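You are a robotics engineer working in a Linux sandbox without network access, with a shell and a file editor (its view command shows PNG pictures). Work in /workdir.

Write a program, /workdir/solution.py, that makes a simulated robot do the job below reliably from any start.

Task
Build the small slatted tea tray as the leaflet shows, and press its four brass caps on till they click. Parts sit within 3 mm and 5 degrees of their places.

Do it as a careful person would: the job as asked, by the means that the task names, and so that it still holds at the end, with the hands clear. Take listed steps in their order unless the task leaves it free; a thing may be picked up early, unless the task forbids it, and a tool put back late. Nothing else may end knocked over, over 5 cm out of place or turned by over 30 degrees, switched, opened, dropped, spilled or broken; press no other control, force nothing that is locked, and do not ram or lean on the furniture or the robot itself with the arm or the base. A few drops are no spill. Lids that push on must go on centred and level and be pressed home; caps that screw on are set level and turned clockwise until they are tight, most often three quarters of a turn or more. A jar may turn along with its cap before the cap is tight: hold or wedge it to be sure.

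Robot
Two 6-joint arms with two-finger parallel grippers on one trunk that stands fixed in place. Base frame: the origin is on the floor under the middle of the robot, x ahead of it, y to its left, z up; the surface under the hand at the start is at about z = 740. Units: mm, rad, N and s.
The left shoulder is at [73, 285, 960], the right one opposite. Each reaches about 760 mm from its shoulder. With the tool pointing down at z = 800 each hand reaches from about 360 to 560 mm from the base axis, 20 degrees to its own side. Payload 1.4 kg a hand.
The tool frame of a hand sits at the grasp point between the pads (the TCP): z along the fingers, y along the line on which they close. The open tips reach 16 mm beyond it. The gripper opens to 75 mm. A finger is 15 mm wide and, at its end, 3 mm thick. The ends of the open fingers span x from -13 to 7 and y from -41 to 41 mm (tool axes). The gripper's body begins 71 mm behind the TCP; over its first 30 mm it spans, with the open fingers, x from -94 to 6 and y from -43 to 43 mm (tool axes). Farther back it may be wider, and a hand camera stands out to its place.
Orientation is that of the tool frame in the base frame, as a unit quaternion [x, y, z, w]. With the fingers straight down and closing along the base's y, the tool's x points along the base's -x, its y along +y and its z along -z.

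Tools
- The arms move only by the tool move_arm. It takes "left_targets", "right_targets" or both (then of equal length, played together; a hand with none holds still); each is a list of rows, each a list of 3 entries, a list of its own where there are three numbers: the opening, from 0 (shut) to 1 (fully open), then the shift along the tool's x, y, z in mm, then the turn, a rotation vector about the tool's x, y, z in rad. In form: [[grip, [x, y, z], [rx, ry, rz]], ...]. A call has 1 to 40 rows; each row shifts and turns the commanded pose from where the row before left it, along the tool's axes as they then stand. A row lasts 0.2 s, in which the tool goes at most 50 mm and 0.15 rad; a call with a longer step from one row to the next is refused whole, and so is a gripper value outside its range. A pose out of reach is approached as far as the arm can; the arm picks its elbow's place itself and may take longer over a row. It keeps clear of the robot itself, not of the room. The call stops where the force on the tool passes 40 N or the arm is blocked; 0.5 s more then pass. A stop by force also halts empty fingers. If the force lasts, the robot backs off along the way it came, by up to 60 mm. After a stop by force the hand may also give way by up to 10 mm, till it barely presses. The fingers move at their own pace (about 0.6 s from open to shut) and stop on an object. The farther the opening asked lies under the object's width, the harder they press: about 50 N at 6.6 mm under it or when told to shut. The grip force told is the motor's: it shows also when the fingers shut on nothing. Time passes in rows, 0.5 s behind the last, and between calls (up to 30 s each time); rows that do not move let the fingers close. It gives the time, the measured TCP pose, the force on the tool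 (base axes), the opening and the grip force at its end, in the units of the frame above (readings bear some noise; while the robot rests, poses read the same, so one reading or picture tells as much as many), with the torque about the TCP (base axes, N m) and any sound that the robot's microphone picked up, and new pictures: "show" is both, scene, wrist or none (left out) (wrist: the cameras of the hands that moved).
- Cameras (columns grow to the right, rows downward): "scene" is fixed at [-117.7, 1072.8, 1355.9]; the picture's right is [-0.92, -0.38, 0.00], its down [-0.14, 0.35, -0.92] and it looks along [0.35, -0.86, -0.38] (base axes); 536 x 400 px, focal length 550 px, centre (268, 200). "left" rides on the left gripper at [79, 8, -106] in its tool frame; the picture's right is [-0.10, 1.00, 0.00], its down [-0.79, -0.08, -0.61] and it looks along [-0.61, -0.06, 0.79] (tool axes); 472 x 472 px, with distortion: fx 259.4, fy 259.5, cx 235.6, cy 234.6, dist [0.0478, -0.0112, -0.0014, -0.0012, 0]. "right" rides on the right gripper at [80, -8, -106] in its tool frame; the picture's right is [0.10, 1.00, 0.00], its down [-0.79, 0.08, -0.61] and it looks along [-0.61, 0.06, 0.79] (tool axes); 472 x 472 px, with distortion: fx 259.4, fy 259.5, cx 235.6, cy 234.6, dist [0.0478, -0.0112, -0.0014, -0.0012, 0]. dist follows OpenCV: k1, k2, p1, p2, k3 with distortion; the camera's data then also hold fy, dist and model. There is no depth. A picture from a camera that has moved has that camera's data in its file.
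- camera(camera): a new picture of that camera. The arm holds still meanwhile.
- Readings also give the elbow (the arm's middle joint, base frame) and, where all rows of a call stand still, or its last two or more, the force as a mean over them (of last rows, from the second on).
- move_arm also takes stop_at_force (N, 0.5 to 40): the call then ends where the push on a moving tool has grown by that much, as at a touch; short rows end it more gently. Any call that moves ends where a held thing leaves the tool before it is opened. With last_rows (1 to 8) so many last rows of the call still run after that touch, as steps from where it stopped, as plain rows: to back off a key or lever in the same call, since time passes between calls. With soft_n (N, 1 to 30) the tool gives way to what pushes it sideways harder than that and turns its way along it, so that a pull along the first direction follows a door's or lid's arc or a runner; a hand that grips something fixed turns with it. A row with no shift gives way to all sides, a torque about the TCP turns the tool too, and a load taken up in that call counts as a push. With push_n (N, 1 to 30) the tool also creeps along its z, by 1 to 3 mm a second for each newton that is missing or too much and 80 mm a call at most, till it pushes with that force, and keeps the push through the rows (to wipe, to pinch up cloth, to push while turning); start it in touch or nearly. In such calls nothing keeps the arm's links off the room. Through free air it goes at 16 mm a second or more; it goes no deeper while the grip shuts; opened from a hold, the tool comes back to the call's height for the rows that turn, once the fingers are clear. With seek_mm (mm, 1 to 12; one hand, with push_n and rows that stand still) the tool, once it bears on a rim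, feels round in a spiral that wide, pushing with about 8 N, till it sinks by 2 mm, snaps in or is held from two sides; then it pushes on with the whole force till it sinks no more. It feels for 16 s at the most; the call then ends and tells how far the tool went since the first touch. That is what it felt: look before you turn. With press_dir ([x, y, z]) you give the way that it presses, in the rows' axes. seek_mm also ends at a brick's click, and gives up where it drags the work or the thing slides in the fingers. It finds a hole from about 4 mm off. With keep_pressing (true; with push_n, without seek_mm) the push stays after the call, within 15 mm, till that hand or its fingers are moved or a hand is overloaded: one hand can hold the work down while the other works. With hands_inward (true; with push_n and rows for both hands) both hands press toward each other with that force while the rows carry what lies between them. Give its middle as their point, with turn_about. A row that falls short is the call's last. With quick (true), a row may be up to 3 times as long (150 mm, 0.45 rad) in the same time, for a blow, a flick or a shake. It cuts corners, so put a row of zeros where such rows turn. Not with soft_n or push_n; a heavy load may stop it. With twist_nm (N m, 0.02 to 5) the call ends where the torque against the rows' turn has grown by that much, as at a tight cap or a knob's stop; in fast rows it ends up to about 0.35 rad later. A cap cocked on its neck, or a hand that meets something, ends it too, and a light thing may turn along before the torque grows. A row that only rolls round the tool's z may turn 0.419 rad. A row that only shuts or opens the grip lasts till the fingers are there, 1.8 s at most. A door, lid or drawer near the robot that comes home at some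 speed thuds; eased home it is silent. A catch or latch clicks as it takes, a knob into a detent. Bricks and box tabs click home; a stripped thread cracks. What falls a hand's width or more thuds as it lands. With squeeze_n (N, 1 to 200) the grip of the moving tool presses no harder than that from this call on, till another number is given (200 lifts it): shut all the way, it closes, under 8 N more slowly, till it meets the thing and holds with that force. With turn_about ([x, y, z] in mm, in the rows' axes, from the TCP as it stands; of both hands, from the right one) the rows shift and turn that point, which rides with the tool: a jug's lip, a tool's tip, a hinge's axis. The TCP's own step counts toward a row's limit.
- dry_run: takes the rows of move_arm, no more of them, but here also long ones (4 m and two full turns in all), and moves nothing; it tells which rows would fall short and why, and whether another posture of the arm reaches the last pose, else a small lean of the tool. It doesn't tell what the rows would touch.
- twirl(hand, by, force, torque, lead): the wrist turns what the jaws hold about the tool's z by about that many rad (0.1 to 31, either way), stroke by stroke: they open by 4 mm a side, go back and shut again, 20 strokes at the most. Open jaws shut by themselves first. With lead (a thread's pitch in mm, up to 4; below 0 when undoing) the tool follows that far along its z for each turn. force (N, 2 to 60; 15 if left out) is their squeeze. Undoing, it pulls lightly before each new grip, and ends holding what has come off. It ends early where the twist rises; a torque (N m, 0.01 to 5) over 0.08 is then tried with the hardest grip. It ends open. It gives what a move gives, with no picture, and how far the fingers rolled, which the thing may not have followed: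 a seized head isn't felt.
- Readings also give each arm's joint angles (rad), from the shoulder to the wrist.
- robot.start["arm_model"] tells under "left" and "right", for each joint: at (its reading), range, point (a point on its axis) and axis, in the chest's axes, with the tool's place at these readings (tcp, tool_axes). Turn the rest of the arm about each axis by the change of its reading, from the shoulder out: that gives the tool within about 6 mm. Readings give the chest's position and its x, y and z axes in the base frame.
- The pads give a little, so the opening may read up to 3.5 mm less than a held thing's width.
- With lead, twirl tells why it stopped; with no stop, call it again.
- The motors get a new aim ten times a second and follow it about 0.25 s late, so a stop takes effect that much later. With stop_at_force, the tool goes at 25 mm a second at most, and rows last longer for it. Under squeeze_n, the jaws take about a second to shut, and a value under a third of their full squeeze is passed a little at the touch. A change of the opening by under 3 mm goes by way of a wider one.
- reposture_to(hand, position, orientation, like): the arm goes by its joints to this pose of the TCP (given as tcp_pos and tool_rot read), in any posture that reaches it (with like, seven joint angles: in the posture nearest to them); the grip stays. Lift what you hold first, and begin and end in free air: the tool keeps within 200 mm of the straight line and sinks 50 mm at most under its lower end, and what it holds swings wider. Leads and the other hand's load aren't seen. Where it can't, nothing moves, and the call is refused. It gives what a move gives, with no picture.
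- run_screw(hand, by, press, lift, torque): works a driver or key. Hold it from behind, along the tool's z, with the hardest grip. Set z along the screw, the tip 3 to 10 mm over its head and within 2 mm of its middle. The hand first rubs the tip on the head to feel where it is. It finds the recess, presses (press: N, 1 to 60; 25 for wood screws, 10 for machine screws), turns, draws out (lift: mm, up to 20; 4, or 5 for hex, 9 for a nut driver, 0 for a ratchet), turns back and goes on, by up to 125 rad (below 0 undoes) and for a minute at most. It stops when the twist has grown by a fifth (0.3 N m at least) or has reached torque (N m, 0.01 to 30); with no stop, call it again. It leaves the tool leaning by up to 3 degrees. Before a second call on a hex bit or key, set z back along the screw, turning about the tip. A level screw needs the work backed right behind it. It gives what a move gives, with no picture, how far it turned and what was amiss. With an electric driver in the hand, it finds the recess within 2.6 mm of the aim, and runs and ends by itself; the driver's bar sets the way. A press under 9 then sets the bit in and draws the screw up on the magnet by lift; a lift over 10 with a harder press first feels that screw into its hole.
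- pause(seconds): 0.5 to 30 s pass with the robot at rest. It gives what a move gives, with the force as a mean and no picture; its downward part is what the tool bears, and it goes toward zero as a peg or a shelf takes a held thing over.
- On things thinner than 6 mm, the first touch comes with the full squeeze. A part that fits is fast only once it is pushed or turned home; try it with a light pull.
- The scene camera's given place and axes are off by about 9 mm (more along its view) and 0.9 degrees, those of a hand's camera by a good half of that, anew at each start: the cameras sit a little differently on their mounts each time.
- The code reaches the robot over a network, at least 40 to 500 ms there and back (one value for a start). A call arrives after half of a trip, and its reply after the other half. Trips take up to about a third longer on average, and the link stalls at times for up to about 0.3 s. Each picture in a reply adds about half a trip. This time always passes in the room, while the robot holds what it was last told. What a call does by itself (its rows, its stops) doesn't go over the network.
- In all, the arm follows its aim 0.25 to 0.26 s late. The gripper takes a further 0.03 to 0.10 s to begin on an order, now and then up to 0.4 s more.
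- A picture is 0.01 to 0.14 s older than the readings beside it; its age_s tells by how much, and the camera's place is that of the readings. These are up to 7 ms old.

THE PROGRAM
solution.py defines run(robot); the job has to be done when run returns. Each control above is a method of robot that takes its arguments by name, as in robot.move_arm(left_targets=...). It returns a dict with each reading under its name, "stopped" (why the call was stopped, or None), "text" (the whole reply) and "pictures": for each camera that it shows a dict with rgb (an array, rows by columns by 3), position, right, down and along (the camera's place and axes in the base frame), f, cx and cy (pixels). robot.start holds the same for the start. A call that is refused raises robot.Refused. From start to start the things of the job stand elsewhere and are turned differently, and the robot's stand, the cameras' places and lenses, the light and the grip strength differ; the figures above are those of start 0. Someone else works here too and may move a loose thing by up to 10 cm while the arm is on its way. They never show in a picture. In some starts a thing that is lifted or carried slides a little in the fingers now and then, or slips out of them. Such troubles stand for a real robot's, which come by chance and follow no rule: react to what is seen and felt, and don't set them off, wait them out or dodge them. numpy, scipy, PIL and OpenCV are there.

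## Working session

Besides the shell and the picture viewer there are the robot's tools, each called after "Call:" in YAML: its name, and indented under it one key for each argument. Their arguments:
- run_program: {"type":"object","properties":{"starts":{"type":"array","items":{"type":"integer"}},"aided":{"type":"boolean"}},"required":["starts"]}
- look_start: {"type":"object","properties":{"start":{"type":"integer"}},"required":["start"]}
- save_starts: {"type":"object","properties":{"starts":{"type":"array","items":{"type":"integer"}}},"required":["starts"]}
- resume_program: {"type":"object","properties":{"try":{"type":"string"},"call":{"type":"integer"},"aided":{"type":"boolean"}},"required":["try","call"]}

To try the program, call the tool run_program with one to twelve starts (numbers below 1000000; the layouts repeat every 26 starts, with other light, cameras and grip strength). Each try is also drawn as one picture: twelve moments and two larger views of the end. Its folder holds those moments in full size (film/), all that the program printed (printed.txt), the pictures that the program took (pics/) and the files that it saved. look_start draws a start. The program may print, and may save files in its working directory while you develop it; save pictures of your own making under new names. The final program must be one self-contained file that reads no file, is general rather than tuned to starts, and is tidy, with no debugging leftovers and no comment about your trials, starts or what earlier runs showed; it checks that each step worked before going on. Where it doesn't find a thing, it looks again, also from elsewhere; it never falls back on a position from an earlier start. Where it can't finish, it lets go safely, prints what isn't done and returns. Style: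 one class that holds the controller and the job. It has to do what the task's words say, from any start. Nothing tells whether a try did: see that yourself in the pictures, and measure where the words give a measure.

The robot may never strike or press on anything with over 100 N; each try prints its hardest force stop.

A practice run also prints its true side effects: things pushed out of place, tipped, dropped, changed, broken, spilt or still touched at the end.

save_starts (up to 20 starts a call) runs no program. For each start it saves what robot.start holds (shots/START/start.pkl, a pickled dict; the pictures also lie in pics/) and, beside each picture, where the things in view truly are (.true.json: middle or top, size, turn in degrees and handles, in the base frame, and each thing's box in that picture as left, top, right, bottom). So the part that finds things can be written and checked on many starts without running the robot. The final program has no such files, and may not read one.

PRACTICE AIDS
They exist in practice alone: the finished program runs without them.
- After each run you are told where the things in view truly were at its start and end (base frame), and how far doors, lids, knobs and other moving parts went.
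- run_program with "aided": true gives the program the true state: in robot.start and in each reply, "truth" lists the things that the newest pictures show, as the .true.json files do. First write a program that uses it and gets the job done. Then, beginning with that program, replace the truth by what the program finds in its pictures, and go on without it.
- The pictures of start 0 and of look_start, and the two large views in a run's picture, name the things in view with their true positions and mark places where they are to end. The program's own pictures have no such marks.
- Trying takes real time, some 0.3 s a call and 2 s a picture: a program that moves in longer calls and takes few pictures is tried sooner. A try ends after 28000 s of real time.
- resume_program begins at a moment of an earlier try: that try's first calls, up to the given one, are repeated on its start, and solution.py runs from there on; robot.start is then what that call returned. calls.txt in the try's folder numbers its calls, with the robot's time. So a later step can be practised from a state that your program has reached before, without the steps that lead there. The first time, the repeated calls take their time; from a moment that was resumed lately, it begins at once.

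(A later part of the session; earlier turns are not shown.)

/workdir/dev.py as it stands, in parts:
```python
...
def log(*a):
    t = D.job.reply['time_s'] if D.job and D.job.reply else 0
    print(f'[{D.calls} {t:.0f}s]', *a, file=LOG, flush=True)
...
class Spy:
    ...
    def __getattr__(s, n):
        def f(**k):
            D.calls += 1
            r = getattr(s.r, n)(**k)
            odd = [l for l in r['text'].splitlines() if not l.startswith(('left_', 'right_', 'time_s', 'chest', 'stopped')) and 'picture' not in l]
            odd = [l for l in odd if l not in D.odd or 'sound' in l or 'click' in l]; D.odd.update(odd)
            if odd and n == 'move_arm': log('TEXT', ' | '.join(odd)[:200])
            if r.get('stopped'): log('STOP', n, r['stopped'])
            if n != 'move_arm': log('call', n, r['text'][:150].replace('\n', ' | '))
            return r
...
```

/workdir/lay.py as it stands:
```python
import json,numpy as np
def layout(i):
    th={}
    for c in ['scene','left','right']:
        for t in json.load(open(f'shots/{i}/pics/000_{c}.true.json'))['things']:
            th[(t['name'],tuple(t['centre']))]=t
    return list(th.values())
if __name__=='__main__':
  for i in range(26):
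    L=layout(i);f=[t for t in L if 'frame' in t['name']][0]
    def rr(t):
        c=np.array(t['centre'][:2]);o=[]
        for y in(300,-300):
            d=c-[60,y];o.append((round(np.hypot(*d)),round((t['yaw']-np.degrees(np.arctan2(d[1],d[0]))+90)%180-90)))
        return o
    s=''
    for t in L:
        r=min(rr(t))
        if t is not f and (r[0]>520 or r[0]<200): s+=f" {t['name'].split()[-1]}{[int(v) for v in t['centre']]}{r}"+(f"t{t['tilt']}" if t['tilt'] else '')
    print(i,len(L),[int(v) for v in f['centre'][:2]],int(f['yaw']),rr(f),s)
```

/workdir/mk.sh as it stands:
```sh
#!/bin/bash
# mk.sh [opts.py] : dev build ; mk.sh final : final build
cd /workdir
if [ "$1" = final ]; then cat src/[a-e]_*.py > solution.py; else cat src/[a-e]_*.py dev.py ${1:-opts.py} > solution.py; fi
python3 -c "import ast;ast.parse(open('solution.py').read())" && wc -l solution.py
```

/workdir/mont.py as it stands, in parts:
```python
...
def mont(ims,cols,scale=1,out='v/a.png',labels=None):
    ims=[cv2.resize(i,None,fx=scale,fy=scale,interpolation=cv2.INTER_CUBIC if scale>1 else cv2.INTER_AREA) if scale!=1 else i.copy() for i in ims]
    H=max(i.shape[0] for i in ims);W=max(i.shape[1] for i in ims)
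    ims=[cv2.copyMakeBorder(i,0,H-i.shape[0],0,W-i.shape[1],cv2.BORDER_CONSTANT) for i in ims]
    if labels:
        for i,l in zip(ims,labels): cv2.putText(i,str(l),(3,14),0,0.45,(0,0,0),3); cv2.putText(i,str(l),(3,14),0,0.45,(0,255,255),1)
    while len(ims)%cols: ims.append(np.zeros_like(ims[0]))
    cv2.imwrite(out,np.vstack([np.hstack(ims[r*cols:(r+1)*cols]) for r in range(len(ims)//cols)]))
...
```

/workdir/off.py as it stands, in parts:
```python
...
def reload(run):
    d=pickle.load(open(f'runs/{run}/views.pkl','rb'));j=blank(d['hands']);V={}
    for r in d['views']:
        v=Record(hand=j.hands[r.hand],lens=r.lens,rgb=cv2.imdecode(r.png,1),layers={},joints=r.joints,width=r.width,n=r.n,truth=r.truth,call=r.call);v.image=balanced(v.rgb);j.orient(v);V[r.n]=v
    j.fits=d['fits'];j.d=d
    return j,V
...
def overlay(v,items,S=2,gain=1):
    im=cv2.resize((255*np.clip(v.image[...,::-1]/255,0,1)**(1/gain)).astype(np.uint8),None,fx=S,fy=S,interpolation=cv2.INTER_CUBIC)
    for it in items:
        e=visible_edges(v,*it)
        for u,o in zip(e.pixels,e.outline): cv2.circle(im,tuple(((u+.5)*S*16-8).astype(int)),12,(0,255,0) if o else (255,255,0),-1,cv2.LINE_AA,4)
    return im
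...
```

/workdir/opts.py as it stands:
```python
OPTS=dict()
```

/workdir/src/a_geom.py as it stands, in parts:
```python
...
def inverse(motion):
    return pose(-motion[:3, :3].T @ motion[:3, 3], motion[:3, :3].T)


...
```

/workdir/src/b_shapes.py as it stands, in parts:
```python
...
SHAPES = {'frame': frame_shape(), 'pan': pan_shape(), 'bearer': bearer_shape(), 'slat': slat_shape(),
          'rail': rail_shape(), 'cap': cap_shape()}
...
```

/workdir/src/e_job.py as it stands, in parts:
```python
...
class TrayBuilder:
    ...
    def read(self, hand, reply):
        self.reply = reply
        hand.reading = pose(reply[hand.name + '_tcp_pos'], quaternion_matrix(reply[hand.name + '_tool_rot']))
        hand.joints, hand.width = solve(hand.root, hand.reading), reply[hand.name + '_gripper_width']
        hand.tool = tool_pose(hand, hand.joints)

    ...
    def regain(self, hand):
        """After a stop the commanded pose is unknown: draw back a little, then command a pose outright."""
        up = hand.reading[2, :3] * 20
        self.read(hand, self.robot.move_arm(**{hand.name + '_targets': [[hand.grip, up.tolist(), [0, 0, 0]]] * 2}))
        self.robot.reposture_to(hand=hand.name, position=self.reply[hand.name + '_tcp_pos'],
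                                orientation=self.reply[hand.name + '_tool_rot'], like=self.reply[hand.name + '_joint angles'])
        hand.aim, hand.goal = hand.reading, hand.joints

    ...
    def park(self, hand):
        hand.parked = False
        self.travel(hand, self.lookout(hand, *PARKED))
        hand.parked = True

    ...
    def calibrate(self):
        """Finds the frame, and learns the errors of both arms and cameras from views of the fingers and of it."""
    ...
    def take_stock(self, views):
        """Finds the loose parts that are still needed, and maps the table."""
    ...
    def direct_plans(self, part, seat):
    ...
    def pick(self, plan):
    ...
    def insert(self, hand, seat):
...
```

Call:
run_program:
  starts: [5,8]
  aided: true

```text
start 5: the program ran to its end; ended at 287 s after 123 calls; force stops 0; side effects: none; picture: runs/023_start5/film.png
truly, at the start (base frame, mm): tea tray frame middle [392.0, 1.0, 773.0], turned 176.0 degrees; small drip pan middle [484.0, -387.0, 759.0], turned 61.0 degrees; tray slat middle [215.0, 220.0, 755.0], turned -90.0 degrees; tray slat middle [258.0, 220.0, 755.0], turned -90.0 degrees; tray slat middle [331.0, 250.0, 755.0], turned 87.0 degrees; tray slat middle [387.0, 220.0, 755.0], turned -90.0 degrees; tray slat middle [438.0, 292.0, 755.0], turned -87.0 degrees; notched bearer middle [479.0, 228.0, 757.0], turned 92.0 degrees; end rail middle [239.0, -509.0, 746.0], turned 160.0 degrees; notched bearer middle [525.0, 292.0, 757.0], turned -73.0 degrees; end rail middle [227.0, -370.0, 754.0], turned 179.0 degrees; brass cap middle [358.0, -212.0, 755.0], turned 55.0 degrees; brass cap middle [437.0, -110.0, 747.0], turned 77.0 degrees; brass cap middle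 [449.0, -170.0, 747.0], turned 115.0 degrees; brass cap middle [211.0, -143.0, 747.0], turned -108.0 degrees; slat board middle [365.0, 220.0, 744.0], turned -90.0 degrees
truly, at the end (base frame, mm): tea tray frame middle [392.0, 1.0, 773.0], turned 176.0 degrees; small drip pan middle [392.0, 1.0, 759.0], turned -4.0 degrees; tray slat middle [215.0, 220.0, 755.0], turned -90.0 degrees; tray slat middle [258.0, 220.0, 755.0], turned -90.0 degrees; tray slat middle [331.0, 250.0, 755.0], turned 87.0 degrees; tray slat middle [387.0, 220.0, 755.0], turned -90.0 degrees; tray slat middle [438.0, 292.0, 755.0], turned -87.0 degrees; notched bearer middle [479.0, 228.0, 757.0], turned 92.0 degrees; end rail middle [239.0, -509.0, 746.0], turned 160.0 degrees; notched bearer middle [525.0, 292.0, 757.0], turned -73.0 degrees; end rail middle [227.0, -370.0, 754.0], turned 180.0 degrees; brass cap middle [358.0, -212.0, 755.0], turned 55.0 degrees; brass cap middle [437.0, -110.0, 747.0], turned 77.0 degrees; brass cap middle [449.0, -170.0, 747.0], turned 115.0 degrees; brass cap middle [211.0, -143.0, 747.0], turned -108.0 degrees; slat board middle [365.0, 220.0, 744.0], turned -90.0 degrees
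ht arm stopped: stopped in row 2 (right hand): the held thing left the tool; the commanded pose is now the measured one

filled --------------- 286.1 123

start 8: the program ran to its end; ended at 626 s after 226 calls; force stops 0; side effects: tt slat is still touched; tt slat is still touched; tt rail is still touched; tt frame is still touched; picture: runs/023_start8/film.png
truly, at the start (base frame, mm): tea tray frame middle [401.0, 5.0, 773.0], turned 125.0 degrees; small drip pan middle [540.0, -260.0, 759.0], turned -90.0 degrees; tray slat middle [315.0, 270.0, 755.0], turned -90.0 degrees; tray slat middle [358.0, 270.0, 755.0], turned -90.0 degrees; tray slat middle [401.0, 270.0, 755.0], turned -90.0 degrees; tray slat middle [444.0, 270.0, 755.0], turned -90.0 degrees; tray slat middle [487.0, 270.0, 755.0], turned -90.0 degrees; tray slat middle [530.0, 270.0, 755.0], turned -90.0 degrees; notched bearer middle [579.0, 45.0, 749.0], turned -86.0 degrees; end rail middle [440.0, -234.0, 754.0], turned -94.0 degrees; notched bearer middle [630.0, 354.0, 757.0], turned -89.0 degrees; end rail middle [379.0, -260.0, 754.0], turned -90.0 degrees; brass cap middle [434.0, -403.0, 747.0], turned -40.0 degrees; brass cap middle [330.0, -407.0, 747.0], turned -140.0 degrees; brass cap middle [346.0, -257.0, 755.0], turned -81.0 degrees; brass cap middle [281.0, -402.0, 747.0], turned -109.0 degrees
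truly, at the end (base frame, mm): tea tray frame middle [228.0, 495.0, 913.0], turned -145.0 degrees; small drip pan middle [229.0, 492.0, 900.0], turned 35.0 degrees; tray slat middle [196.0, 539.0, 913.0], turned -145.0 degrees; tray slat middle [220.0, 504.0, 918.0], turned -145.0 degrees; tray slat middle [244.0, 471.0, 925.0], turned -145.0 degrees; tray slat middle [232.0, 487.0, 921.0], turned -145.0 degrees; tray slat middle [256.0, 454.0, 927.0], turned -145.0 degrees; tray slat middle [208.0, 521.0, 915.0], turned -145.0 degrees; notched bearer middle [178.0, 461.0, 916.0], turned 125.0 degrees; end rail middle [440.0, -234.0, 754.0], turned -94.0 degrees; notched bearer middle [277.0, 530.0, 909.0], turned -55.0 degrees; end rail middle [339.0, 84.0, 864.0], turned -146.0 degrees; brass cap middle [434.0, -403.0, 747.0], turned -40.0 degrees; brass cap middle [330.0, -407.0, 747.0], turned -140.0 degrees; brass cap middle [346.0, -257.0, 755.0], turned -81.0 degrees; brass cap middle [281.0, -402.0, 747.0], turned -109.0 degrees
2, in observe_frame
    raise RuntimeError('the frame is not where it was')
RuntimeError: the frame is not where it was

filled pbbssssss------ 625.4 226
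```

```bash
cd /workdir; tail -32 runs/023_start5/log.txt | cut -c1-170 | grep -v "^  File\|^    " ; echo; grep -E "NOTE|INSERT|PICK|TEXT|STOP|MEM|BAD" runs/023_start8/log.txt | tr -s ' ' | cut -c1-150
```

```text
[95 240s]   v48 frame sup 0.95 col 0.46 n 52 moved [-0.3  1.4 -1.8] [0.3 0.8 0.3] sd [1.5 0.1 0.3] 
[99 248s] NOTE pan 5 (1, 1) [-0.4 -2.7  3.3] [-0.1 -0.1  0. ] -3.7
[102 252s]   v49 pan sup 0.33 col 0.60 n 54 moved [-0.4  0.7  1.2] [ 0.4 -0.3 -0.3] sd [0.2 0.1 0.2] BAD
[102 252s]   v49 frame sup 1.00 col 0.50 n 51 moved [ 0.2 -1.1  1.9] [0.1 0.9 0.4] sd [0.2 0.  0.1] 
[106 260s] NOTE pan 6 (1, 1) [ 1.  -0.1  2.4] [ 0.1  0.2 -0.1] -2.7
[109 264s]   v50 pan sup 0.35 col 0.55 n 53 moved [-0.5  0.6  1.6] [ 0.3  0.1 -0.5] sd [0.2 0.1 0.2] BAD
[109 264s]   v50 frame sup 0.92 col 0.49 n 52 moved [-0.2 -0.4  0.2] [-0.4  0.4  0.3] sd [0.2 0.  0.1] 
[113 272s] NOTE pan 7 (1, 1) [-1.6  0.2  2.4] [ 0.  -0.4 -0.2] -3.2
[116 276s]   v51 pan sup 0.51 col 0.58 n 58 moved [ 0.  -1.   6.2] [-0.3 -0.5  0.1] sd [0.2 0.1 0.2] 
[116 276s]   v51 frame sup 0.85 col 0.48 n 47 moved [-0.  -1.3  2.4] [-0.1  2.6  1.4] sd [2.5 0.1 0.2] 
[120 284s] NOTE pan 8 (1, 1) [1.4 2.1 7.8] [ 0.4 -0.2 -0.1] -8.7
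[121 284s] STOP move_arm stopped in row 2 (right hand): the held thing left the tool; the commanded pose is now the measured one
[123 286s] call reposture_to time_s: 286.9 | left_tcp_pos: [233.3, 445.8, 946.9] | left_tool_rot: [-0.346, 0.938, -0.004, -0.008] | left_contact_force: [0.0, 0.4, -0.4] |
[123 286s] Traceback (most recent call last):
RuntimeError: the right arm stopped: stopped in row 2 (right hand): the held thing left the tool; the commanded pose is now the measured one

[123 286s] MEM 286 cpu 19

[1 0s] TEXT left joints allow a turn about the tool's z of: [2.094, -2.094]
[2 4s] TEXT right joints allow a turn about the tool's z of: [2.094, -2.094]
[4 10s] TEXT left joints allow a turn about the tool's z of: [2.269, -2.094]
[19 54s] TEXT right joints allow a turn about the tool's z of: [2.269, -2.094]
[32 91s] TEXT right joints allow a turn about the tool's z of: [0.698, -3.491]
[34 99s] TEXT right joints allow a turn about the tool's z of: [1.222, -2.793]
[35 102s] TEXT right joints allow a turn about the tool's z of: [2.269, -1.92]
[36 106s] TEXT right joints allow a turn about the tool's z of: [2.793, -1.396]
[37 110s] TEXT right joints allow a turn about the tool's z of: [3.142, -1.047]
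[38 114s] TEXT right joints allow a turn about the tool's z of: [3.84, -0.349]
[39 117s] TEXT right joints allow a turn about the tool's z of: [0.873, -0.349]
[41 128s] TEXT left joints allow a turn about the tool's z of: [0.524, -3.665]
[42 134s] TEXT left joints allow a turn about the tool's z of: [0.524, -0.873]
[43 138s] TEXT left joints allow a turn about the tool's z of: [1.222, -2.967]
[44 142s] TEXT left joints allow a turn about the tool's z of: [1.745, -2.443]
[45 146s] TEXT left joints allow a turn about the tool's z of: [2.094, -2.269]
[46 149s] TEXT left joints allow a turn about the tool's z of: [2.443, -1.571]
[48 156s] TEXT left joints allow a turn about the tool's z of: [3.84, -0.349]
[48 160s] PICK pan right cost 0.0 at [ 538.5 -259. 751.6] tool [ 0. 0. 24.3] z [0. 0.] spot None
[50 176s] TEXT right joints allow a turn about the tool's z of: [3.491, -0.524]
[59 199s] INSERT pan [0. 0. 7.5]
[60 199s] TEXT right joints allow a turn about the tool's z of: [3.491, -0.698]
[66 215s] NOTE pan 0 (1, 1) [ 0.8 1.5 -15.6] [ 0.1 -0.1 0. ] 15.2
[69 221s] PICK bearer left cost 1.4 at [579.7 45.5 739.6] tool [23.8 1.6 20.6] z [-18. -7.6] spot None
[71 228s] TEXT left joints allow a turn about the tool's z of: [1.047, -0.175]
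[72 233s] TEXT left joints allow a turn about the tool's z of: [1.047, -0.349]
[78 246s] TEXT left joints allow a turn about the tool's z of: [1.047, -0.524]
[80 251s] INSERT bearer [60. 0. 23.]
[81 251s] TEXT left joints allow a turn about the tool's z of: [3.665, -0.524]
[86 272s] NOTE bearer 0 (1, 1) [ -0.2 -1.2 -13.1] [-0.6 0.1 -0.2] 12.9
[89 277s] PICK bearer left cost 2.0 at [628. 361. 748.2] tool [ 0. 3.1 19.9] z [ -0. -16.] spot None
[90 277s] TEXT left joints allow a turn about the tool's z of: [0.524, -0.524]
[91 283s] TEXT left joints allow a turn about the tool's z of: [0.524, -0.698]
[97 296s] INSERT bearer [-60. 0. 23.]
[98 296s] TEXT left joints allow a turn about the tool's z of: [0.349, -0.524]
[100 302s] TEXT left joints allow a turn about the tool's z of: [0.349, -0.698]
[102 305s] TEXT left joints allow a turn about the tool's z of: [0.349, -3.84]
[104 319s] NOTE bearer 0 (1, 1) [ -2.5 -1.5 -10.1] [-0.3 0.7 -0.3] 9.2
[107 324s] PICK slat left cost 0.0 at [312.7 271.5 745.5] tool [-25. 0. 20.3] z [0. 0.] spot None
[108 324s] TEXT left joints allow a turn about the tool's z of: [4.014, -0.349]
[115 346s] INSERT slat [ 0. -52.5 32. ]
[120 357s] TEXT left joints allow a turn about the tool's z of: [1.745, -2.269]
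[123 369s] NOTE slat 0 (1, 1) [ -1.2 -0.9 -14.3] [-0.1 0.2 -0.1] 14.0
[126 374s] PICK slat left cost 0.0 at [530.9 272.5 746.7] tool [-25. 0. 20.3] z [0. 0.] spot None
[134 393s] INSERT slat [ 0. -31.5 32. ]
[142 416s] NOTE slat 0 (1, 1) [ -0.8 0.6 -13.9] [ 0. 0.2 -0. ] 13.6
[145 421s] PICK slat left cost 0.0 at [356.7 272. 745.8] tool [-25. 0. 20.3] z [0. 0.] spot None
[154 442s] INSERT slat [ 0. -10.5 32. ]
[155 442s] TEXT left joints allow a turn about the tool's z of: [1.92, -2.269]
[162 465s] NOTE slat 0 (1, 1) [ -1.1 0.3 -14.3] [-0.1 0.2 0.1] 14.0
[165 470s] PICK slat left cost 0.0 at [444.5 272. 746.4] tool [-25. 0. 20.3] z [0. 0.] spot None
[172 487s] INSERT slat [ 0. 10.5 32. ]
[178 506s] NOTE slat 0 (1, 1) [ -0.9 -0.1 -14.4] [-0.1 0.2 -0. ] 14.1
[181 510s] PICK slat left cost 0.0 at [399.8 271.5 746.4] tool [-25. 0. 20.3] z [0. 0.] spot None
[189 529s] INSERT slat [ 0. 31.5 32. ]
[197 553s] NOTE slat 0 (1, 1) [ -1.4 0.5 -14. ] [-0. 0.2 0. ] 13.8
[200 557s] PICK slat left cost 0.0 at [488. 274.2 745. ] tool [-25. 0. 20.3] z [0. 0.] spot None
[208 576s] INSERT slat [ 0. 52.5 32. ]
[209 576s] TEXT left joints allow a turn about the tool's z of: [1.92, -2.094]
[214 595s] NOTE slat 0 (1, 1) [ -0.8 1.1 -14.1] [-0.1 0. -0.1] 14.0
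[217 599s] v92 slat sup 0.42 col 1.00 n 70 moved [ 0.1 -3.4 -9.3] [ 2. 2.1 -0.2] sd [0.6 0.2 2.1] BAD
[217 599s] PICK rail right cost 0.0 at [ 382.6 -262.6 746.3] tool [-0.9 0. 17.7] z [6. 0.] spot None
[219 605s] TEXT right joints allow a turn about the tool's z of: [3.665, -0.698]
[225 621s] INSERT rail [107. 0. 46.]
[226 621s] TEXT right joints allow a turn about the tool's z of: [1.745, -2.443]
[226 625s] v96 frame sup 0.09 col 0.14 n 114 moved [20.9 -9.1 4.1] [ 0.1 0. -2.6] sd [0.5 0.7 1.1] BAD
[226 625s] MEM 284 cpu 26
```

```bash
cd /workdir && grep -E "v92|v91|v8[4-9] " runs/023_start8/log.txt | cut -c1-150; grep -E "v(3[7-9]|4[0-4]) |NOTE" runs/023_start5/log.txt | cut -c1-150 | head -20; cat mont.py | head -20; python3 -c "
import cv2,numpy as np
ims=[cv2.imread(f) for f in ['runs/023_start8/v092.jpg','runs/023_start5/v041.jpg','runs/023_start5/v043.jpg','runs/023_start5/v049.jpg']]
ims=[cv2.resize(i,None,fx=.75,fy=.75,interpolation=cv2.INTER_AREA) for i in ims]
cv2.imwrite('v/a.png',np.vstack([np.hstack(ims[:2]),np.hstack(ims[2:])]))"
```

```text
[190 535s]   v84 slat sup 1.00 col 1.00 n 44 moved [-0.3  0.1  1.4] [-0.   0.1 -0. ] sd [0.1 0.1 0.9] 
[190 535s]   v84 frame sup 0.90 col 0.94 n 108 moved [-1.   1.  -1.4] [-0.2  0.1  0. ] sd [0.1 0.1 0.2] 
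[193 540s]   v85 slat sup 0.98 col 1.00 n 43 moved [0.1 0.  0.7] [ 0.  -0.4  0. ] sd [0.1 0.1 0.8] 
[193 540s]   v85 frame sup 0.92 col 0.96 n 81 moved [-0.3  0.2 -0. ] [0.2 0.1 0. ] sd [0.1 0.1 0.1] 
[200 557s]   v86 frame sup 0.89 col 0.96 n 94 moved [ 1.5 -1.7  1.6] [-0.3 -0.2 -0.2] sd [0.1 0.1 0.1] 
[200 557s]   v86 slat sup 1.00 col 1.00 n 101 moved [0.1 0.8 1.6] [0.7 0.  0.3] sd [0.1 0.1 0.7] 
[201 563s]   v87 slat sup 0.99 col 1.00 n 98 moved [-0.4  2.7  0.8] [-0.1 -2.4 -0.1] sd [0.2 0.3 0.8] 
[203 567s]   v88 slat sup 1.00 col 1.00 n 92 moved [ 0.3 -0.1  1.1] [-0.1  0.8 -0. ] sd [0.1 0.3 0.6] 
[208 576s]   v89 slat sup 0.98 col 1.00 n 42 moved [ 0.1 -0.1  0.8] [-0.1  2.1  0.5] sd [0.1 0.2 1.4] 
[212 587s]   v91 slat sup 0.98 col 1.00 n 41 moved [-0.1  0.   0.4] [ 0.   0.4 -0. ] sd [0.1 0.1 0.8] 
[212 587s]   v91 frame sup 0.85 col 0.96 n 60 moved [-0.2  0.2  0. ] [-0.1 -0.  -0.1] sd [0.1 0.1 0.2] 
[217 599s]   v92 frame sup 0.64 col 1.00 n 84 moved [-3.4  6.1  0.6] [-2.5 -2.9  0.3] sd [0.1 0.1 0.3] 
[217 599s]   v92 slat sup 0.42 col 1.00 n 70 moved [ 0.1 -3.4 -9.3] [ 2.   2.1 -0.2] sd [0.6 0.2 2.1] BAD
[50 164s]   v39 pan sup 0.88 col 0.99 n 73 moved [-2.4  2.5  7.3] [-0.4 -0.5  0.3] sd [0.2 0.1 0.2] 
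[52 167s]   v40 pan sup 0.80 col 0.98 n 73 moved [ 0.3  0.3 -0.3] [-0.5 -0.2 -0.1] sd [0.1 0.1 0.1] 
[58 177s]   v41 pan sup 0.91 col 1.00 n 49 moved [1.  0.2 0.1] [ 0.5 -0.2 -0.4] sd [0.3 0.1 0.1] 
[59 180s]   v42 pan sup 0.65 col 0.93 n 53 moved [-0.3 -0.2 -6.1] [ 0.   0.3 -0.4] sd [0.2 0.1 0.2] 
[59 180s]   v42 frame sup 0.90 col 0.89 n 43 moved [ 0.3  1.  -0.4] [0.2 0.1 0.1] sd [0.2 0.5 0.7] 
[62 185s]   v43 pan sup 0.70 col 0.57 n 53 moved [-0.1 -0.1 -0.3] [ 0.1  0.  -0. ] sd [0.1 0.1 0.2] 
[62 185s]   v43 frame sup 0.90 col 0.86 n 61 moved [ 1.  -0.8  0.7] [ 0.  -0.2 -0.1] sd [0.4 0.1 0.1] 
[66 193s] NOTE pan 0 (1, 1) [ 1.1 -0.5 -5.5] [ 0.  -0.4  0.3] 4.8
[69 197s]   v44 pan sup 0.75 col 0.52 n 50 moved [-0.6 -0.3  6.1] [0.1 0.  0.2] sd [0.2 0.1 0.1] 
[69 197s]   v44 frame sup 0.98 col 0.49 n 56 moved [ 0.4  0.  -0. ] [-0.3  0.2  0. ] sd [1.8 0.1 0.2] 
[72 203s] NOTE pan 1 (1, 1) [-0.4 -0.9 -2.5] [-0.  -0.2  0. ] 2.1
[78 212s] NOTE pan 2 (1, 1) [1.6 0.3 2. ] [ 0.2 -0.1 -0.2] -2.5
[85 224s] NOTE pan 3 (1, 1) [-2.   1.1 11.5] [ 0.5 -0.1 -0. ] -12.2
[92 236s] NOTE pan 4 (1, 1) [-1.5  0.7 -3. ] [0.3 0.1 0. ] 2.6
[99 248s] NOTE pan 5 (1, 1) [-0.4 -2.7  3.3] [-0.1 -0.1  0. ] -3.7
[106 260s] NOTE pan 6 (1, 1) [ 1.  -0.1  2.4] [ 0.1  0.2 -0.1] -2.7
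[113 272s] NOTE pan 7 (1, 1) [-1.6  0.2  2.4] [ 0.  -0.4 -0.2] -3.2
[120 284s] NOTE pan 8 (1, 1) [1.4 2.1 7.8] [ 0.4 -0.2 -0.1] -8.7
import sys,cv2,numpy as np
def mont(ims,cols,scale=1,out='v/a.png',labels=None):
    ims=[cv2.resize(i,None,fx=scale,fy=scale,interpolation=cv2.INTER_CUBIC if scale>1 else cv2.INTER_AREA) if scale!=1 else i.copy() for i in ims]
    H=max(i.shape[0] for i in ims);W=max(i.shape[1] for i in ims)
    ims=[cv2.copyMakeBorder(i,0,H-i.shape[0],0,W-i.shape[1],cv2.BORDER_CONSTANT) for i in ims]
    if labels:
        for i,l in zip(ims,labels): cv2.putText(i,str(l),(3,14),0,0.45,(0,0,0),3); cv2.putText(i,str(l),(3,14),0,0.45,(0,255,255),1)
    while len(ims)%cols: ims.append(np.zeros_like(ims[0]))
    cv2.imwrite(out,np.vstack([np.hstack(ims[r*cols:(r+1)*cols]) for r in range(len(ims)//cols)]))
if __name__=='__main__':
    cols=int(sys.argv[1]);sc=float(sys.argv[2])
    mont([cv2.imread(f) for f in sys.argv[3:]],cols,sc,labels=[f.split('/')[-1][:-4] for f in sys.argv[3:]])
```

View /workdir/v/a.png

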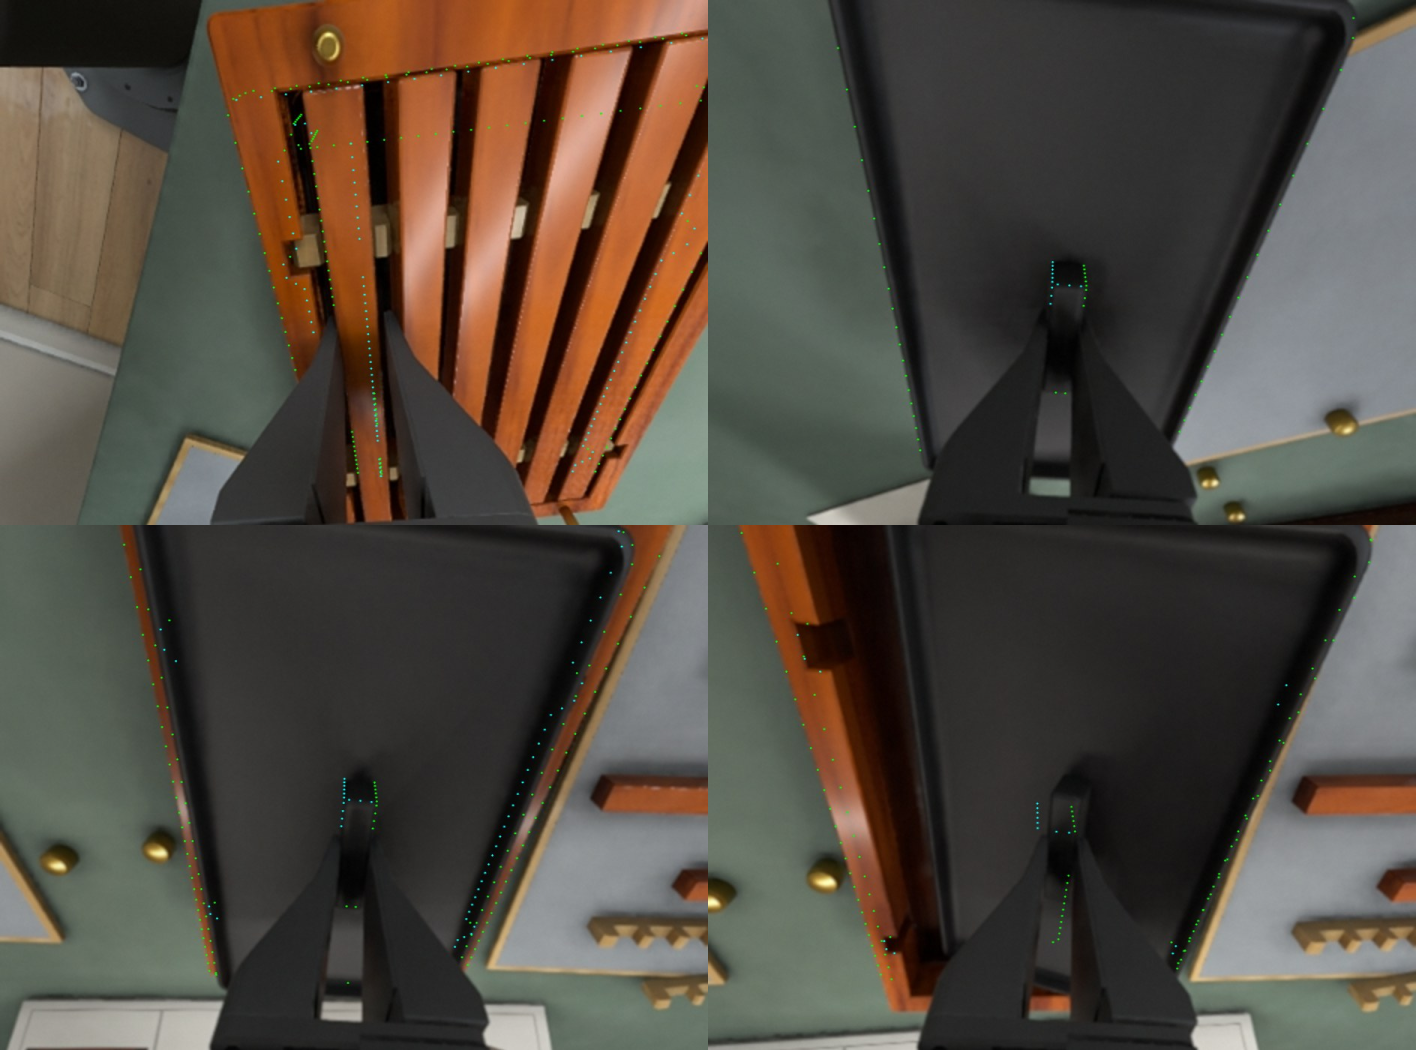

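```bash
cd /workdir && cat > t20.py <<'EOF'
exec(open('off.py').read())
j,V=reload('023_start5')
ims=[]
for n in (41,42):
    v=V[n];f=[f for f in j.fits if f.n==n and f.kind=='pan'][0]
    im=overlay(v,[(SHAPES['pan'],inverse(v.camera)@f.place,[])],2,1.8)[:700]
    ims.append(im)
mont(ims,2,.85)
EOF
python3 t20.py
```

```text
(no output)
```

View /workdir/v/a.png

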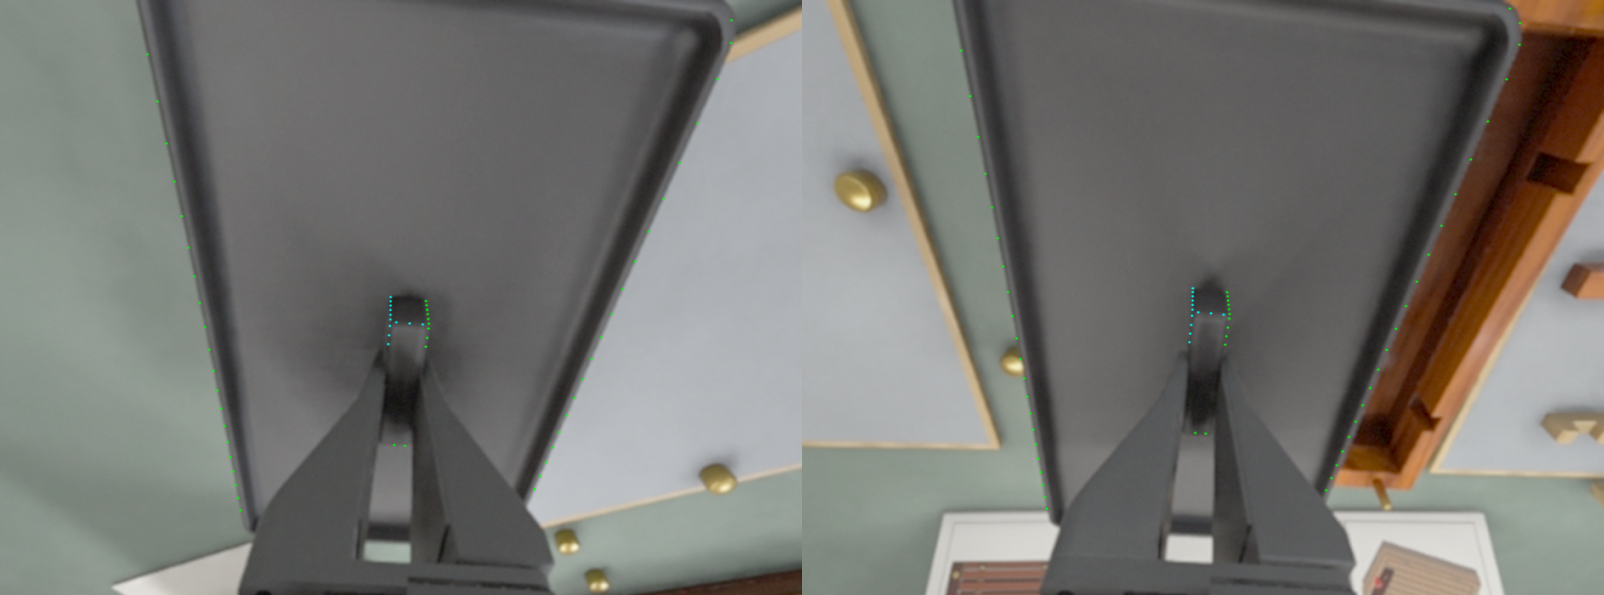

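```bash
cd /workdir && sed -i "s/and 'picture' not in l\]/and 'picture' not in l and 'joints allow' not in l]/" dev.py && cat > o6.py <<'EOF'
def main(j):
    j.take_stock(j.calibrate())
    for seat in j.seats[9:]:
        for plan in sorted([p for part in j.parts if part.kind==seat.kind for p in j.direct_plans(part,seat)],key=lambda p:p.cost)[:2]:
            try: j.pick(plan);break
            except RuntimeError as e: log(e)
        j.insert(plan.hand,seat)
        if seat.kind=='cap': j.regain(plan.hand)
    for h in j.hands: j.park(h)
OPTS=dict(main=main)
EOF
./mk.sh o6.py
```

```text
1501 solution.py
```

Call:
run_program:
  starts: [6,8]
  aided: true

```text
start 6: the program ran to its end; ended at 285 s after 113 calls; force stops 0; side effects: tt cap is still touched; picture: runs/024_start6/film.png
truly, at the start (base frame, mm): tea tray frame middle [406.0, -33.0, 773.0], turned 24.0 degrees; small drip pan middle [541.0, -386.0, 759.0], turned 45.0 degrees; tray slat middle [228.0, 292.0, 747.0], turned -89.0 degrees; tray slat middle [308.0, 220.0, 755.0], turned -90.0 degrees; tray slat middle [351.0, 220.0, 755.0], turned -90.0 degrees; tray slat middle [394.0, 220.0, 755.0], turned -90.0 degrees; tray slat middle [437.0, 220.0, 755.0], turned -90.0 degrees; tray slat middle [479.0, 291.0, 755.0], turned -93.0 degrees; notched bearer middle [523.0, 220.0, 757.0], turned -90.0 degrees; end rail middle [331.0, -196.0, 754.0], turned 3.0 degrees; notched bearer middle [617.0, 223.0, 754.0], turned -160.0 degrees; end rail middle [329.0, -310.0, 754.0], turned -90.0 degrees; brass cap middle [235.0, -68.0, 747.0], turned -58.0 degrees; brass cap middle [281.0, -369.0, 755.0], turned -163.0 degrees; brass cap middle [346.0, -490.0, 747.0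], turned -154.0 degrees; pan board middle [410.0, -310.0, 744.0], turned -90.0 degrees
truly, at the end (base frame, mm): tea tray frame middle [404.0, -30.0, 773.0], turned 25.0 degrees; small drip pan middle [541.0, -386.0, 759.0], turned 45.0 degrees; tray slat middle [228.0, 292.0, 747.0], turned -89.0 degrees; tray slat middle [308.0, 220.0, 755.0], turned -90.0 degrees; tray slat middle [351.0, 220.0, 755.0], turned -90.0 degrees; tray slat middle [394.0, 220.0, 755.0], turned -90.0 degrees; tray slat middle [437.0, 220.0, 755.0], turned -90.0 degrees; tray slat middle [479.0, 291.0, 755.0], turned -93.0 degrees; notched bearer middle [523.0, 220.0, 757.0], turned -90.0 degrees; end rail middle [501.0, 15.0, 792.0], turned -65.0 degrees; notched bearer middle [617.0, 223.0, 754.0], turned -160.0 degrees; end rail middle [307.0, -76.0, 792.0], turned -65.0 degrees; brass cap middle [479.0, 61.0, 824.0], turned 87.0 degrees; brass cap middle [281.0, -369.0, 755.0], turned -163.0 degrees; brass cap middle [241.0, -405.0, 747.0], turned 72.0 degrees; brass cap middle [346.0, -490.0, 747.0], turned -154.0 degrees
opped in row 4 (left hand): the arm was blocked (hand on something outside); the commanded pose is now the measured one

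filled ---------rr---- 284.2 113

start 8: the program ran to its end; ended at 485 s after 186 calls; force stops 0; side effects: tt cap is still touched; picture: runs/024_start8/film.png
truly, at the start (base frame, mm): tea tray frame middle [401.0, 5.0, 773.0], turned 125.0 degrees; small drip pan middle [540.0, -260.0, 759.0], turned -90.0 degrees; tray slat middle [315.0, 270.0, 755.0], turned -90.0 degrees; tray slat middle [358.0, 270.0, 755.0], turned -90.0 degrees; tray slat middle [401.0, 270.0, 755.0], turned -90.0 degrees; tray slat middle [444.0, 270.0, 755.0], turned -90.0 degrees; tray slat middle [487.0, 270.0, 755.0], turned -90.0 degrees; tray slat middle [530.0, 270.0, 755.0], turned -90.0 degrees; notched bearer middle [579.0, 45.0, 749.0], turned -86.0 degrees; end rail middle [440.0, -234.0, 754.0], turned -94.0 degrees; notched bearer middle [630.0, 354.0, 757.0], turned -89.0 degrees; end rail middle [379.0, -260.0, 754.0], turned -90.0 degrees; brass cap middle [434.0, -403.0, 747.0], turned -40.0 degrees; brass cap middle [330.0, -407.0, 747.0], turned -140.0 degrees; brass cap middle [346.0, -257.0, 755.0], turned -81.0 degrees; brass cap middle [281.0, -402.0, 747.0], turned -109.0 degrees
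truly, at the end (base frame, mm): tea tray frame middle [402.0, 5.0, 773.0], turned 125.0 degrees; small drip pan middle [540.0, -260.0, 759.0], turned -90.0 degrees; tray slat middle [315.0, 270.0, 755.0], turned -90.0 degrees; tray slat middle [358.0, 270.0, 755.0], turned -90.0 degrees; tray slat middle [401.0, 270.0, 755.0], turned -90.0 degrees; tray slat middle [444.0, 270.0, 755.0], turned -90.0 degrees; tray slat middle [487.0, 270.0, 755.0], turned -90.0 degrees; tray slat middle [530.0, 270.0, 755.0], turned -90.0 degrees; notched bearer middle [584.0, 51.0, 749.0], turned -81.0 degrees; end rail middle [462.0, -83.0, 792.0], turned -145.0 degrees; notched bearer middle [630.0, 354.0, 757.0], turned -89.0 degrees; end rail middle [340.0, 93.0, 792.0], turned -145.0 degrees; brass cap middle [330.0, 91.0, 805.0], turned 80.0 degrees; brass cap middle [420.0, -112.0, 805.0], turned -15.0 degrees; brass cap middle [376.0, 122.0, 842.0], turned -30.0 degrees; brass cap middle [641.0, -38.0, 748.0], turned 89.0 degrees
: the right arm stopped: stopped in row 4 (right hand): the arm was blocked; the commanded pose is now the measured one

filled ---------rrccc- 484.2 186
```

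```bash
cd /workdir; for s in 6 8; do grep -E "NOTE|INSERT|PICK|TEXT|STOP|BAD|is not" runs/024_start$s/log.txt | tr -s ' ' | cut -c1-150; done; python3 mont.py 3 .55 $(grep -B1 "NOTE seen" runs/024_start8/log.txt | grep -o "v[0-9]* " | sed 's/v\([0-9]*\) /runs\/024_start8\/v0\1.jpg/') $(ls runs/024_start6/v*.jpg | tail -1)
```

```text
[48 140s] PICK rail left cost 1.1 at [ 331.3 -197.2 746.1] tool [-2.8 1.8 19.6] z [18. -7.6] spot None
[58 168s] INSERT rail [107. 0. 46.]
[65 185s] NOTE rail 0 (1, 1) [ -0.8 0.4 -14.6] [ 0.2 0. -0.1] 14.6
[68 189s] PICK rail right cost 0.0 at [ 329. -311.1 744.7] tool [ 0. 0. 17.3] z [0. 0.] spot None
[77 210s] INSERT rail [-107. 0. 46.]
[83 225s] NOTE rail 0 (1, 1) [ -0.6 1. -11.9] [ 0.3 -0.4 -0.3] 11.3
[86 229s] PICK cap left cost 0.0 at [236.8 -68.9 740.3] tool [ 0. 0. 18.3] z [0. 0.] spot None
[97 255s] INSERT cap [107. 52. 58.]
[104 274s] NOTE cap 0 (1, 1) [-0.9 -0.7 -6.7] [-0.7 0.2 -0.2] 6.5
[105 274s] NOTE seen [108.8 52.4 62.3]
[106 274s] TEXT heard: snap
[106 276s] NOTE press 10 [109.9 53.2 55. ] [-1.4, 0.3, 8.9]
[107 277s] NOTE press 16 [109.7 53.6 53.7] [0.9, 0.5, 15.3]
[108 279s] NOTE press 22 [110.5 54.1 52.1] [-1.9, 0.2, 21.6]
[109 280s] NOTE press 27 [108.9 55.2 49.9] [2.3, -0.6, 25.8]
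[110 282s] NOTE press 32 [108.2 56.3 45.3] [1.8, -1.0, 30.0]
[111 282s] TEXT heard: pop | stops so far: 1
[111 282s] STOP move_arm stopped in row 4 (left hand): the arm was blocked (hand on something outside); the commanded pose is now the measured one
[48 160s] PICK rail right cost 0.2 at [ 382.5 -262.2 745.6] tool [-1.9 0. 18. ] z [12. 0.] spot None
[57 194s] INSERT rail [107. 0. 46.]
[63 212s] NOTE rail 0 (1, 1) [ -0.3 0.6 -14. ] [-0.4 -0.1 -0.1] 13.8
[66 218s] PICK rail right cost 0.0 at [ 443.3 -236.2 744.5] tool [-0.9 0. 17.7] z [6. 0.] spot None
[73 232s] INSERT rail [-107. 0. 46.]
[80 252s] NOTE rail 0 (1, 1) [ 1. 0.1 -14.5] [-0.3 -0. -0.1] 14.4
[83 256s] PICK cap right cost 0.0 at [ 438.1 -407.8 740. ] tool [ 0. 0. 18.3] z [0. 0.] spot None
[91 273s] INSERT cap [107. 52. 58.]
[98 294s] NOTE cap 0 (1, 1) [ 0. -0. -7.5] [-0.1 -0.5 -0.3] 7.5
[99 296s] NOTE seen [104.9 51.6 61.5]
[100 298s] NOTE press 10 [105.8 52.7 59.4] [-2.7, -5.1, 9.7]
[101 299s] NOTE press 16 [107.7 53.5 59. ] [1.0, 1.1, 17.8]
[102 301s] NOTE press 22 [106.9 53.8 57.6] [0.1, 0.2, 23.1]
[103 303s] NOTE press 27 [106.8 55.8 55.6] [-0.4, 1.4, 26.8]
[104 304s] NOTE press 32 [106.4 58.1 51. ] [-1.7, -2.1, 30.8]
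[105 306s] NOTE press 36 [106.7 58.3 50.3] [-1.7, -0.3, 33.2]
[107 309s] TEXT heard: thud
[108 312s] v57 cap sup 0.32 col 0.00 n 12 moved [ 0.3 -0.2 1.7] [ 0.1 0.3 -0. ] sd [0.5 0.4 2.1] BAD
[110 314s] PICK cap right cost 0.0 at [ 331.8 -412. 742.2] tool [ 0. 0. 18.3] z [0. 0.] spot None
[118 334s] INSERT cap [-107. 52. 58.]
[124 352s] NOTE cap 0 (1, 1) [-0.2 0.9 -6.7] [ 0.3 -0.7 -0.1] 6.6
[125 354s] NOTE seen [-105.7 53. 59.1]
[126 354s] TEXT heard: snap
[126 355s] NOTE press 10 [-104.2 53.4 56.7] [1.9, 1.6, 11.9]
[127 357s] NOTE press 16 [-104.2 53.7 55.6] [-1.8, -1.3, 16.4]
[128 359s] NOTE press 22 [-103.8 54.1 54.3] [-1.7, -0.5, 23.9]
[129 360s] NOTE press 27 [-102.7 56.4 52.8] [1.4, 0.2, 26.3]
[130 362s] NOTE press 32 [-101.7 58.3 47.9] [0.9, 0.9, 29.0]
[131 364s] NOTE press 36 [-102.3 58.5 47.6] [1.2, 1.2, 32.6]
[136 372s] PICK cap right cost 0.2 at [ 283.8 -407.9 739.6] tool [ 0.9 0. 17.7] z [-6. 0.] spot None
[143 389s] INSERT cap [-107. -52. 58.]
[151 413s] NOTE cap 0 (1, 1) [ 0.6 1.3 -7.8] [ 0.2 -0.7 -0.2] 7.7
[152 414s] NOTE seen [-105.7 -50.6 59.3]
[153 416s] NOTE press 10 [-103.2 -49.5 55.7] [1.2, 0.3, 13.0]
[154 418s] NOTE press 16 [-102.5 -49.3 54.3] [0.3, 0.8, 16.4]
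[155 419s] NOTE press 22 [-101.4 -47. 51.5] [3.1, 0.9, 21.9]
[156 421s] NOTE press 27 [-101.6 -46. 50.2] [-0.1, -1.1, 26.1]
[157 423s] NOTE press 32 [-101.5 -44. 44.5] [2.7, 0.7, 29.9]
[158 423s] TEXT heard: pop
[158 425s] NOTE press 36 [-105.3 -49.9 57.6] [-5.0, -4.3, 6.5]
[161 431s] v71 cap sup 0.07 col 0.00 n 11 moved [-0.1 0. -0.1] [-0. -0. 0.] sd [0.5 0.5 3. ] BAD
[163 432s] PICK cap right cost 0.7 at [ 351.2 -259.6 742.9] tool [-2.8 0. 19.1] z [18. 0.] spot None
[170 450s] INSERT cap [107. -52. 58.]
[178 473s] NOTE cap 0 (1, 1) [ 1.1 0.8 -4.3] [-0.2 -0.2 0.1] 4.3
[179 474s] NOTE seen [112.9 -55.3 60.7]
[180 476s] NOTE press 10 [113.2 -53.5 58.4] [-3.1, -4.1, 8.7]
[181 478s] NOTE press 16 [113.7 -53. 57.4] [0.9, 0.6, 16.3]
[182 480s] NOTE press 22 [113.4 -50.5 55.2] [-1.5, -2.4, 21.7]
[183 481s] NOTE press 27 [112.1 -48.5 50.9] [-2.3, -1.4, 25.3]
[184 481s] TEXT stops so far: 1
[184 481s] STOP move_arm stopped in row 4 (right hand): the arm was blocked; the commanded pose is now the measured one
```

```bash
cd /workdir && grep -E "v(49|5[0-7]) " runs/024_start8/log.txt | cut -c1-130; cat > t21.py <<'EOF'
exec(open('off.py').read())
ims=[];L=[]
for run,ns in (('024_start8',(53,54,55,56,57,62,63,64,70,77)),):
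    j,V=reload(run)
    for n in ns:
        v=V[n];fs=[f for f in j.fits if f.n==n]
        im=overlay(v,[(SHAPES[f.kind],inverse(v.camera)@f.place,[]) for f in fs if f.kind=='cap'],4,1.3)
        ims.append(im[700:1120,740:1140]);L.append(n)
mont(ims,5,.8,labels=L)
EOF
python3 t21.py
```

```text
[77 241s]   v49 rail sup 0.89 col 0.97 n 63 moved [ 0.7  0.4 -2.1] [ 0.  -1.4 -0.3] sd [0.1 0.1 0.2] 
[77 241s]   v49 frame sup 0.96 col 0.95 n 70 moved [ 0.3 -0.6 -0.6] [-0.2  0.  -0.3] sd [0.3 0.1 0.2] 
[83 256s]   v50 frame sup 0.62 col 0.90 n 149 moved [-6.9  0.2  2.3] [ 0.4  0.1 -0.3] sd [0.2 0.1 0.2] 
[83 256s]   v50 rail sup 0.89 col 0.81 n 91 moved [-0.4 -4.7 -2.9] [ 2.4  2.2 -0. ] sd [0.1 0.2 0.4] 
[84 261s]   v51 cap sup 0.80 col 0.61 n 19 moved [-0.7  0.5 -2.1] [ 0.  -0.6  0. ] sd [0.7 0.2 1.9] 
[86 264s]   v52 cap sup 0.90 col 0.67 n 20 moved [ 1.1  0.3 -0.3] [0.1 0.1 0. ] sd [0.6 0.2 1.3] 
[91 273s]   v53 cap sup 1.00 col 0.58 n 8 moved [-0.4  0.3  1.7] [ 0.1  0.2 -0. ] sd [0.7 0.3 1.1] 
[92 279s]   v54 cap sup 1.00 col 0.49 n 8 moved [-0.3  0.1  0.6] [0. 0. 0.] sd [0.7 0.2 1.1] 
[92 279s]   v54 frame sup 0.77 col 1.00 n 34 moved [ 3.  -1.6 -0.9] [-0.2  0.   0.1] sd [0.5 0.2 0.4] 
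[95 284s]   v55 cap sup 1.00 col 0.49 n 8 moved [-0.2  0.   0.2] [0.  0.1 0. ] sd [0.5 0.2 0.7] 
[95 284s]   v55 frame sup 0.89 col 0.91 n 32 moved [ 5.   0.  -0.4] [-0.5  0.2  0.1] sd [0.3 0.1 0.4] 
[99 296s]   v56 frame sup 0.68 col 0.85 n 25 moved [ 1.2 -0.9  0.2] [-1.7  0.9 -0.1] sd [0.8 0.3 1. ] 
[108 312s]   v57 frame sup 0.98 col 0.82 n 33 moved [-2.5 -0.4  0. ] [ 0.6 -1.  -0.2] sd [0.6 0.3 0.8] 
[108 312s]   v57 cap sup 0.32 col 0.00 n 12 moved [ 0.3 -0.2  1.7] [ 0.1  0.3 -0. ] sd [0.5 0.4 2.1] BAD
```

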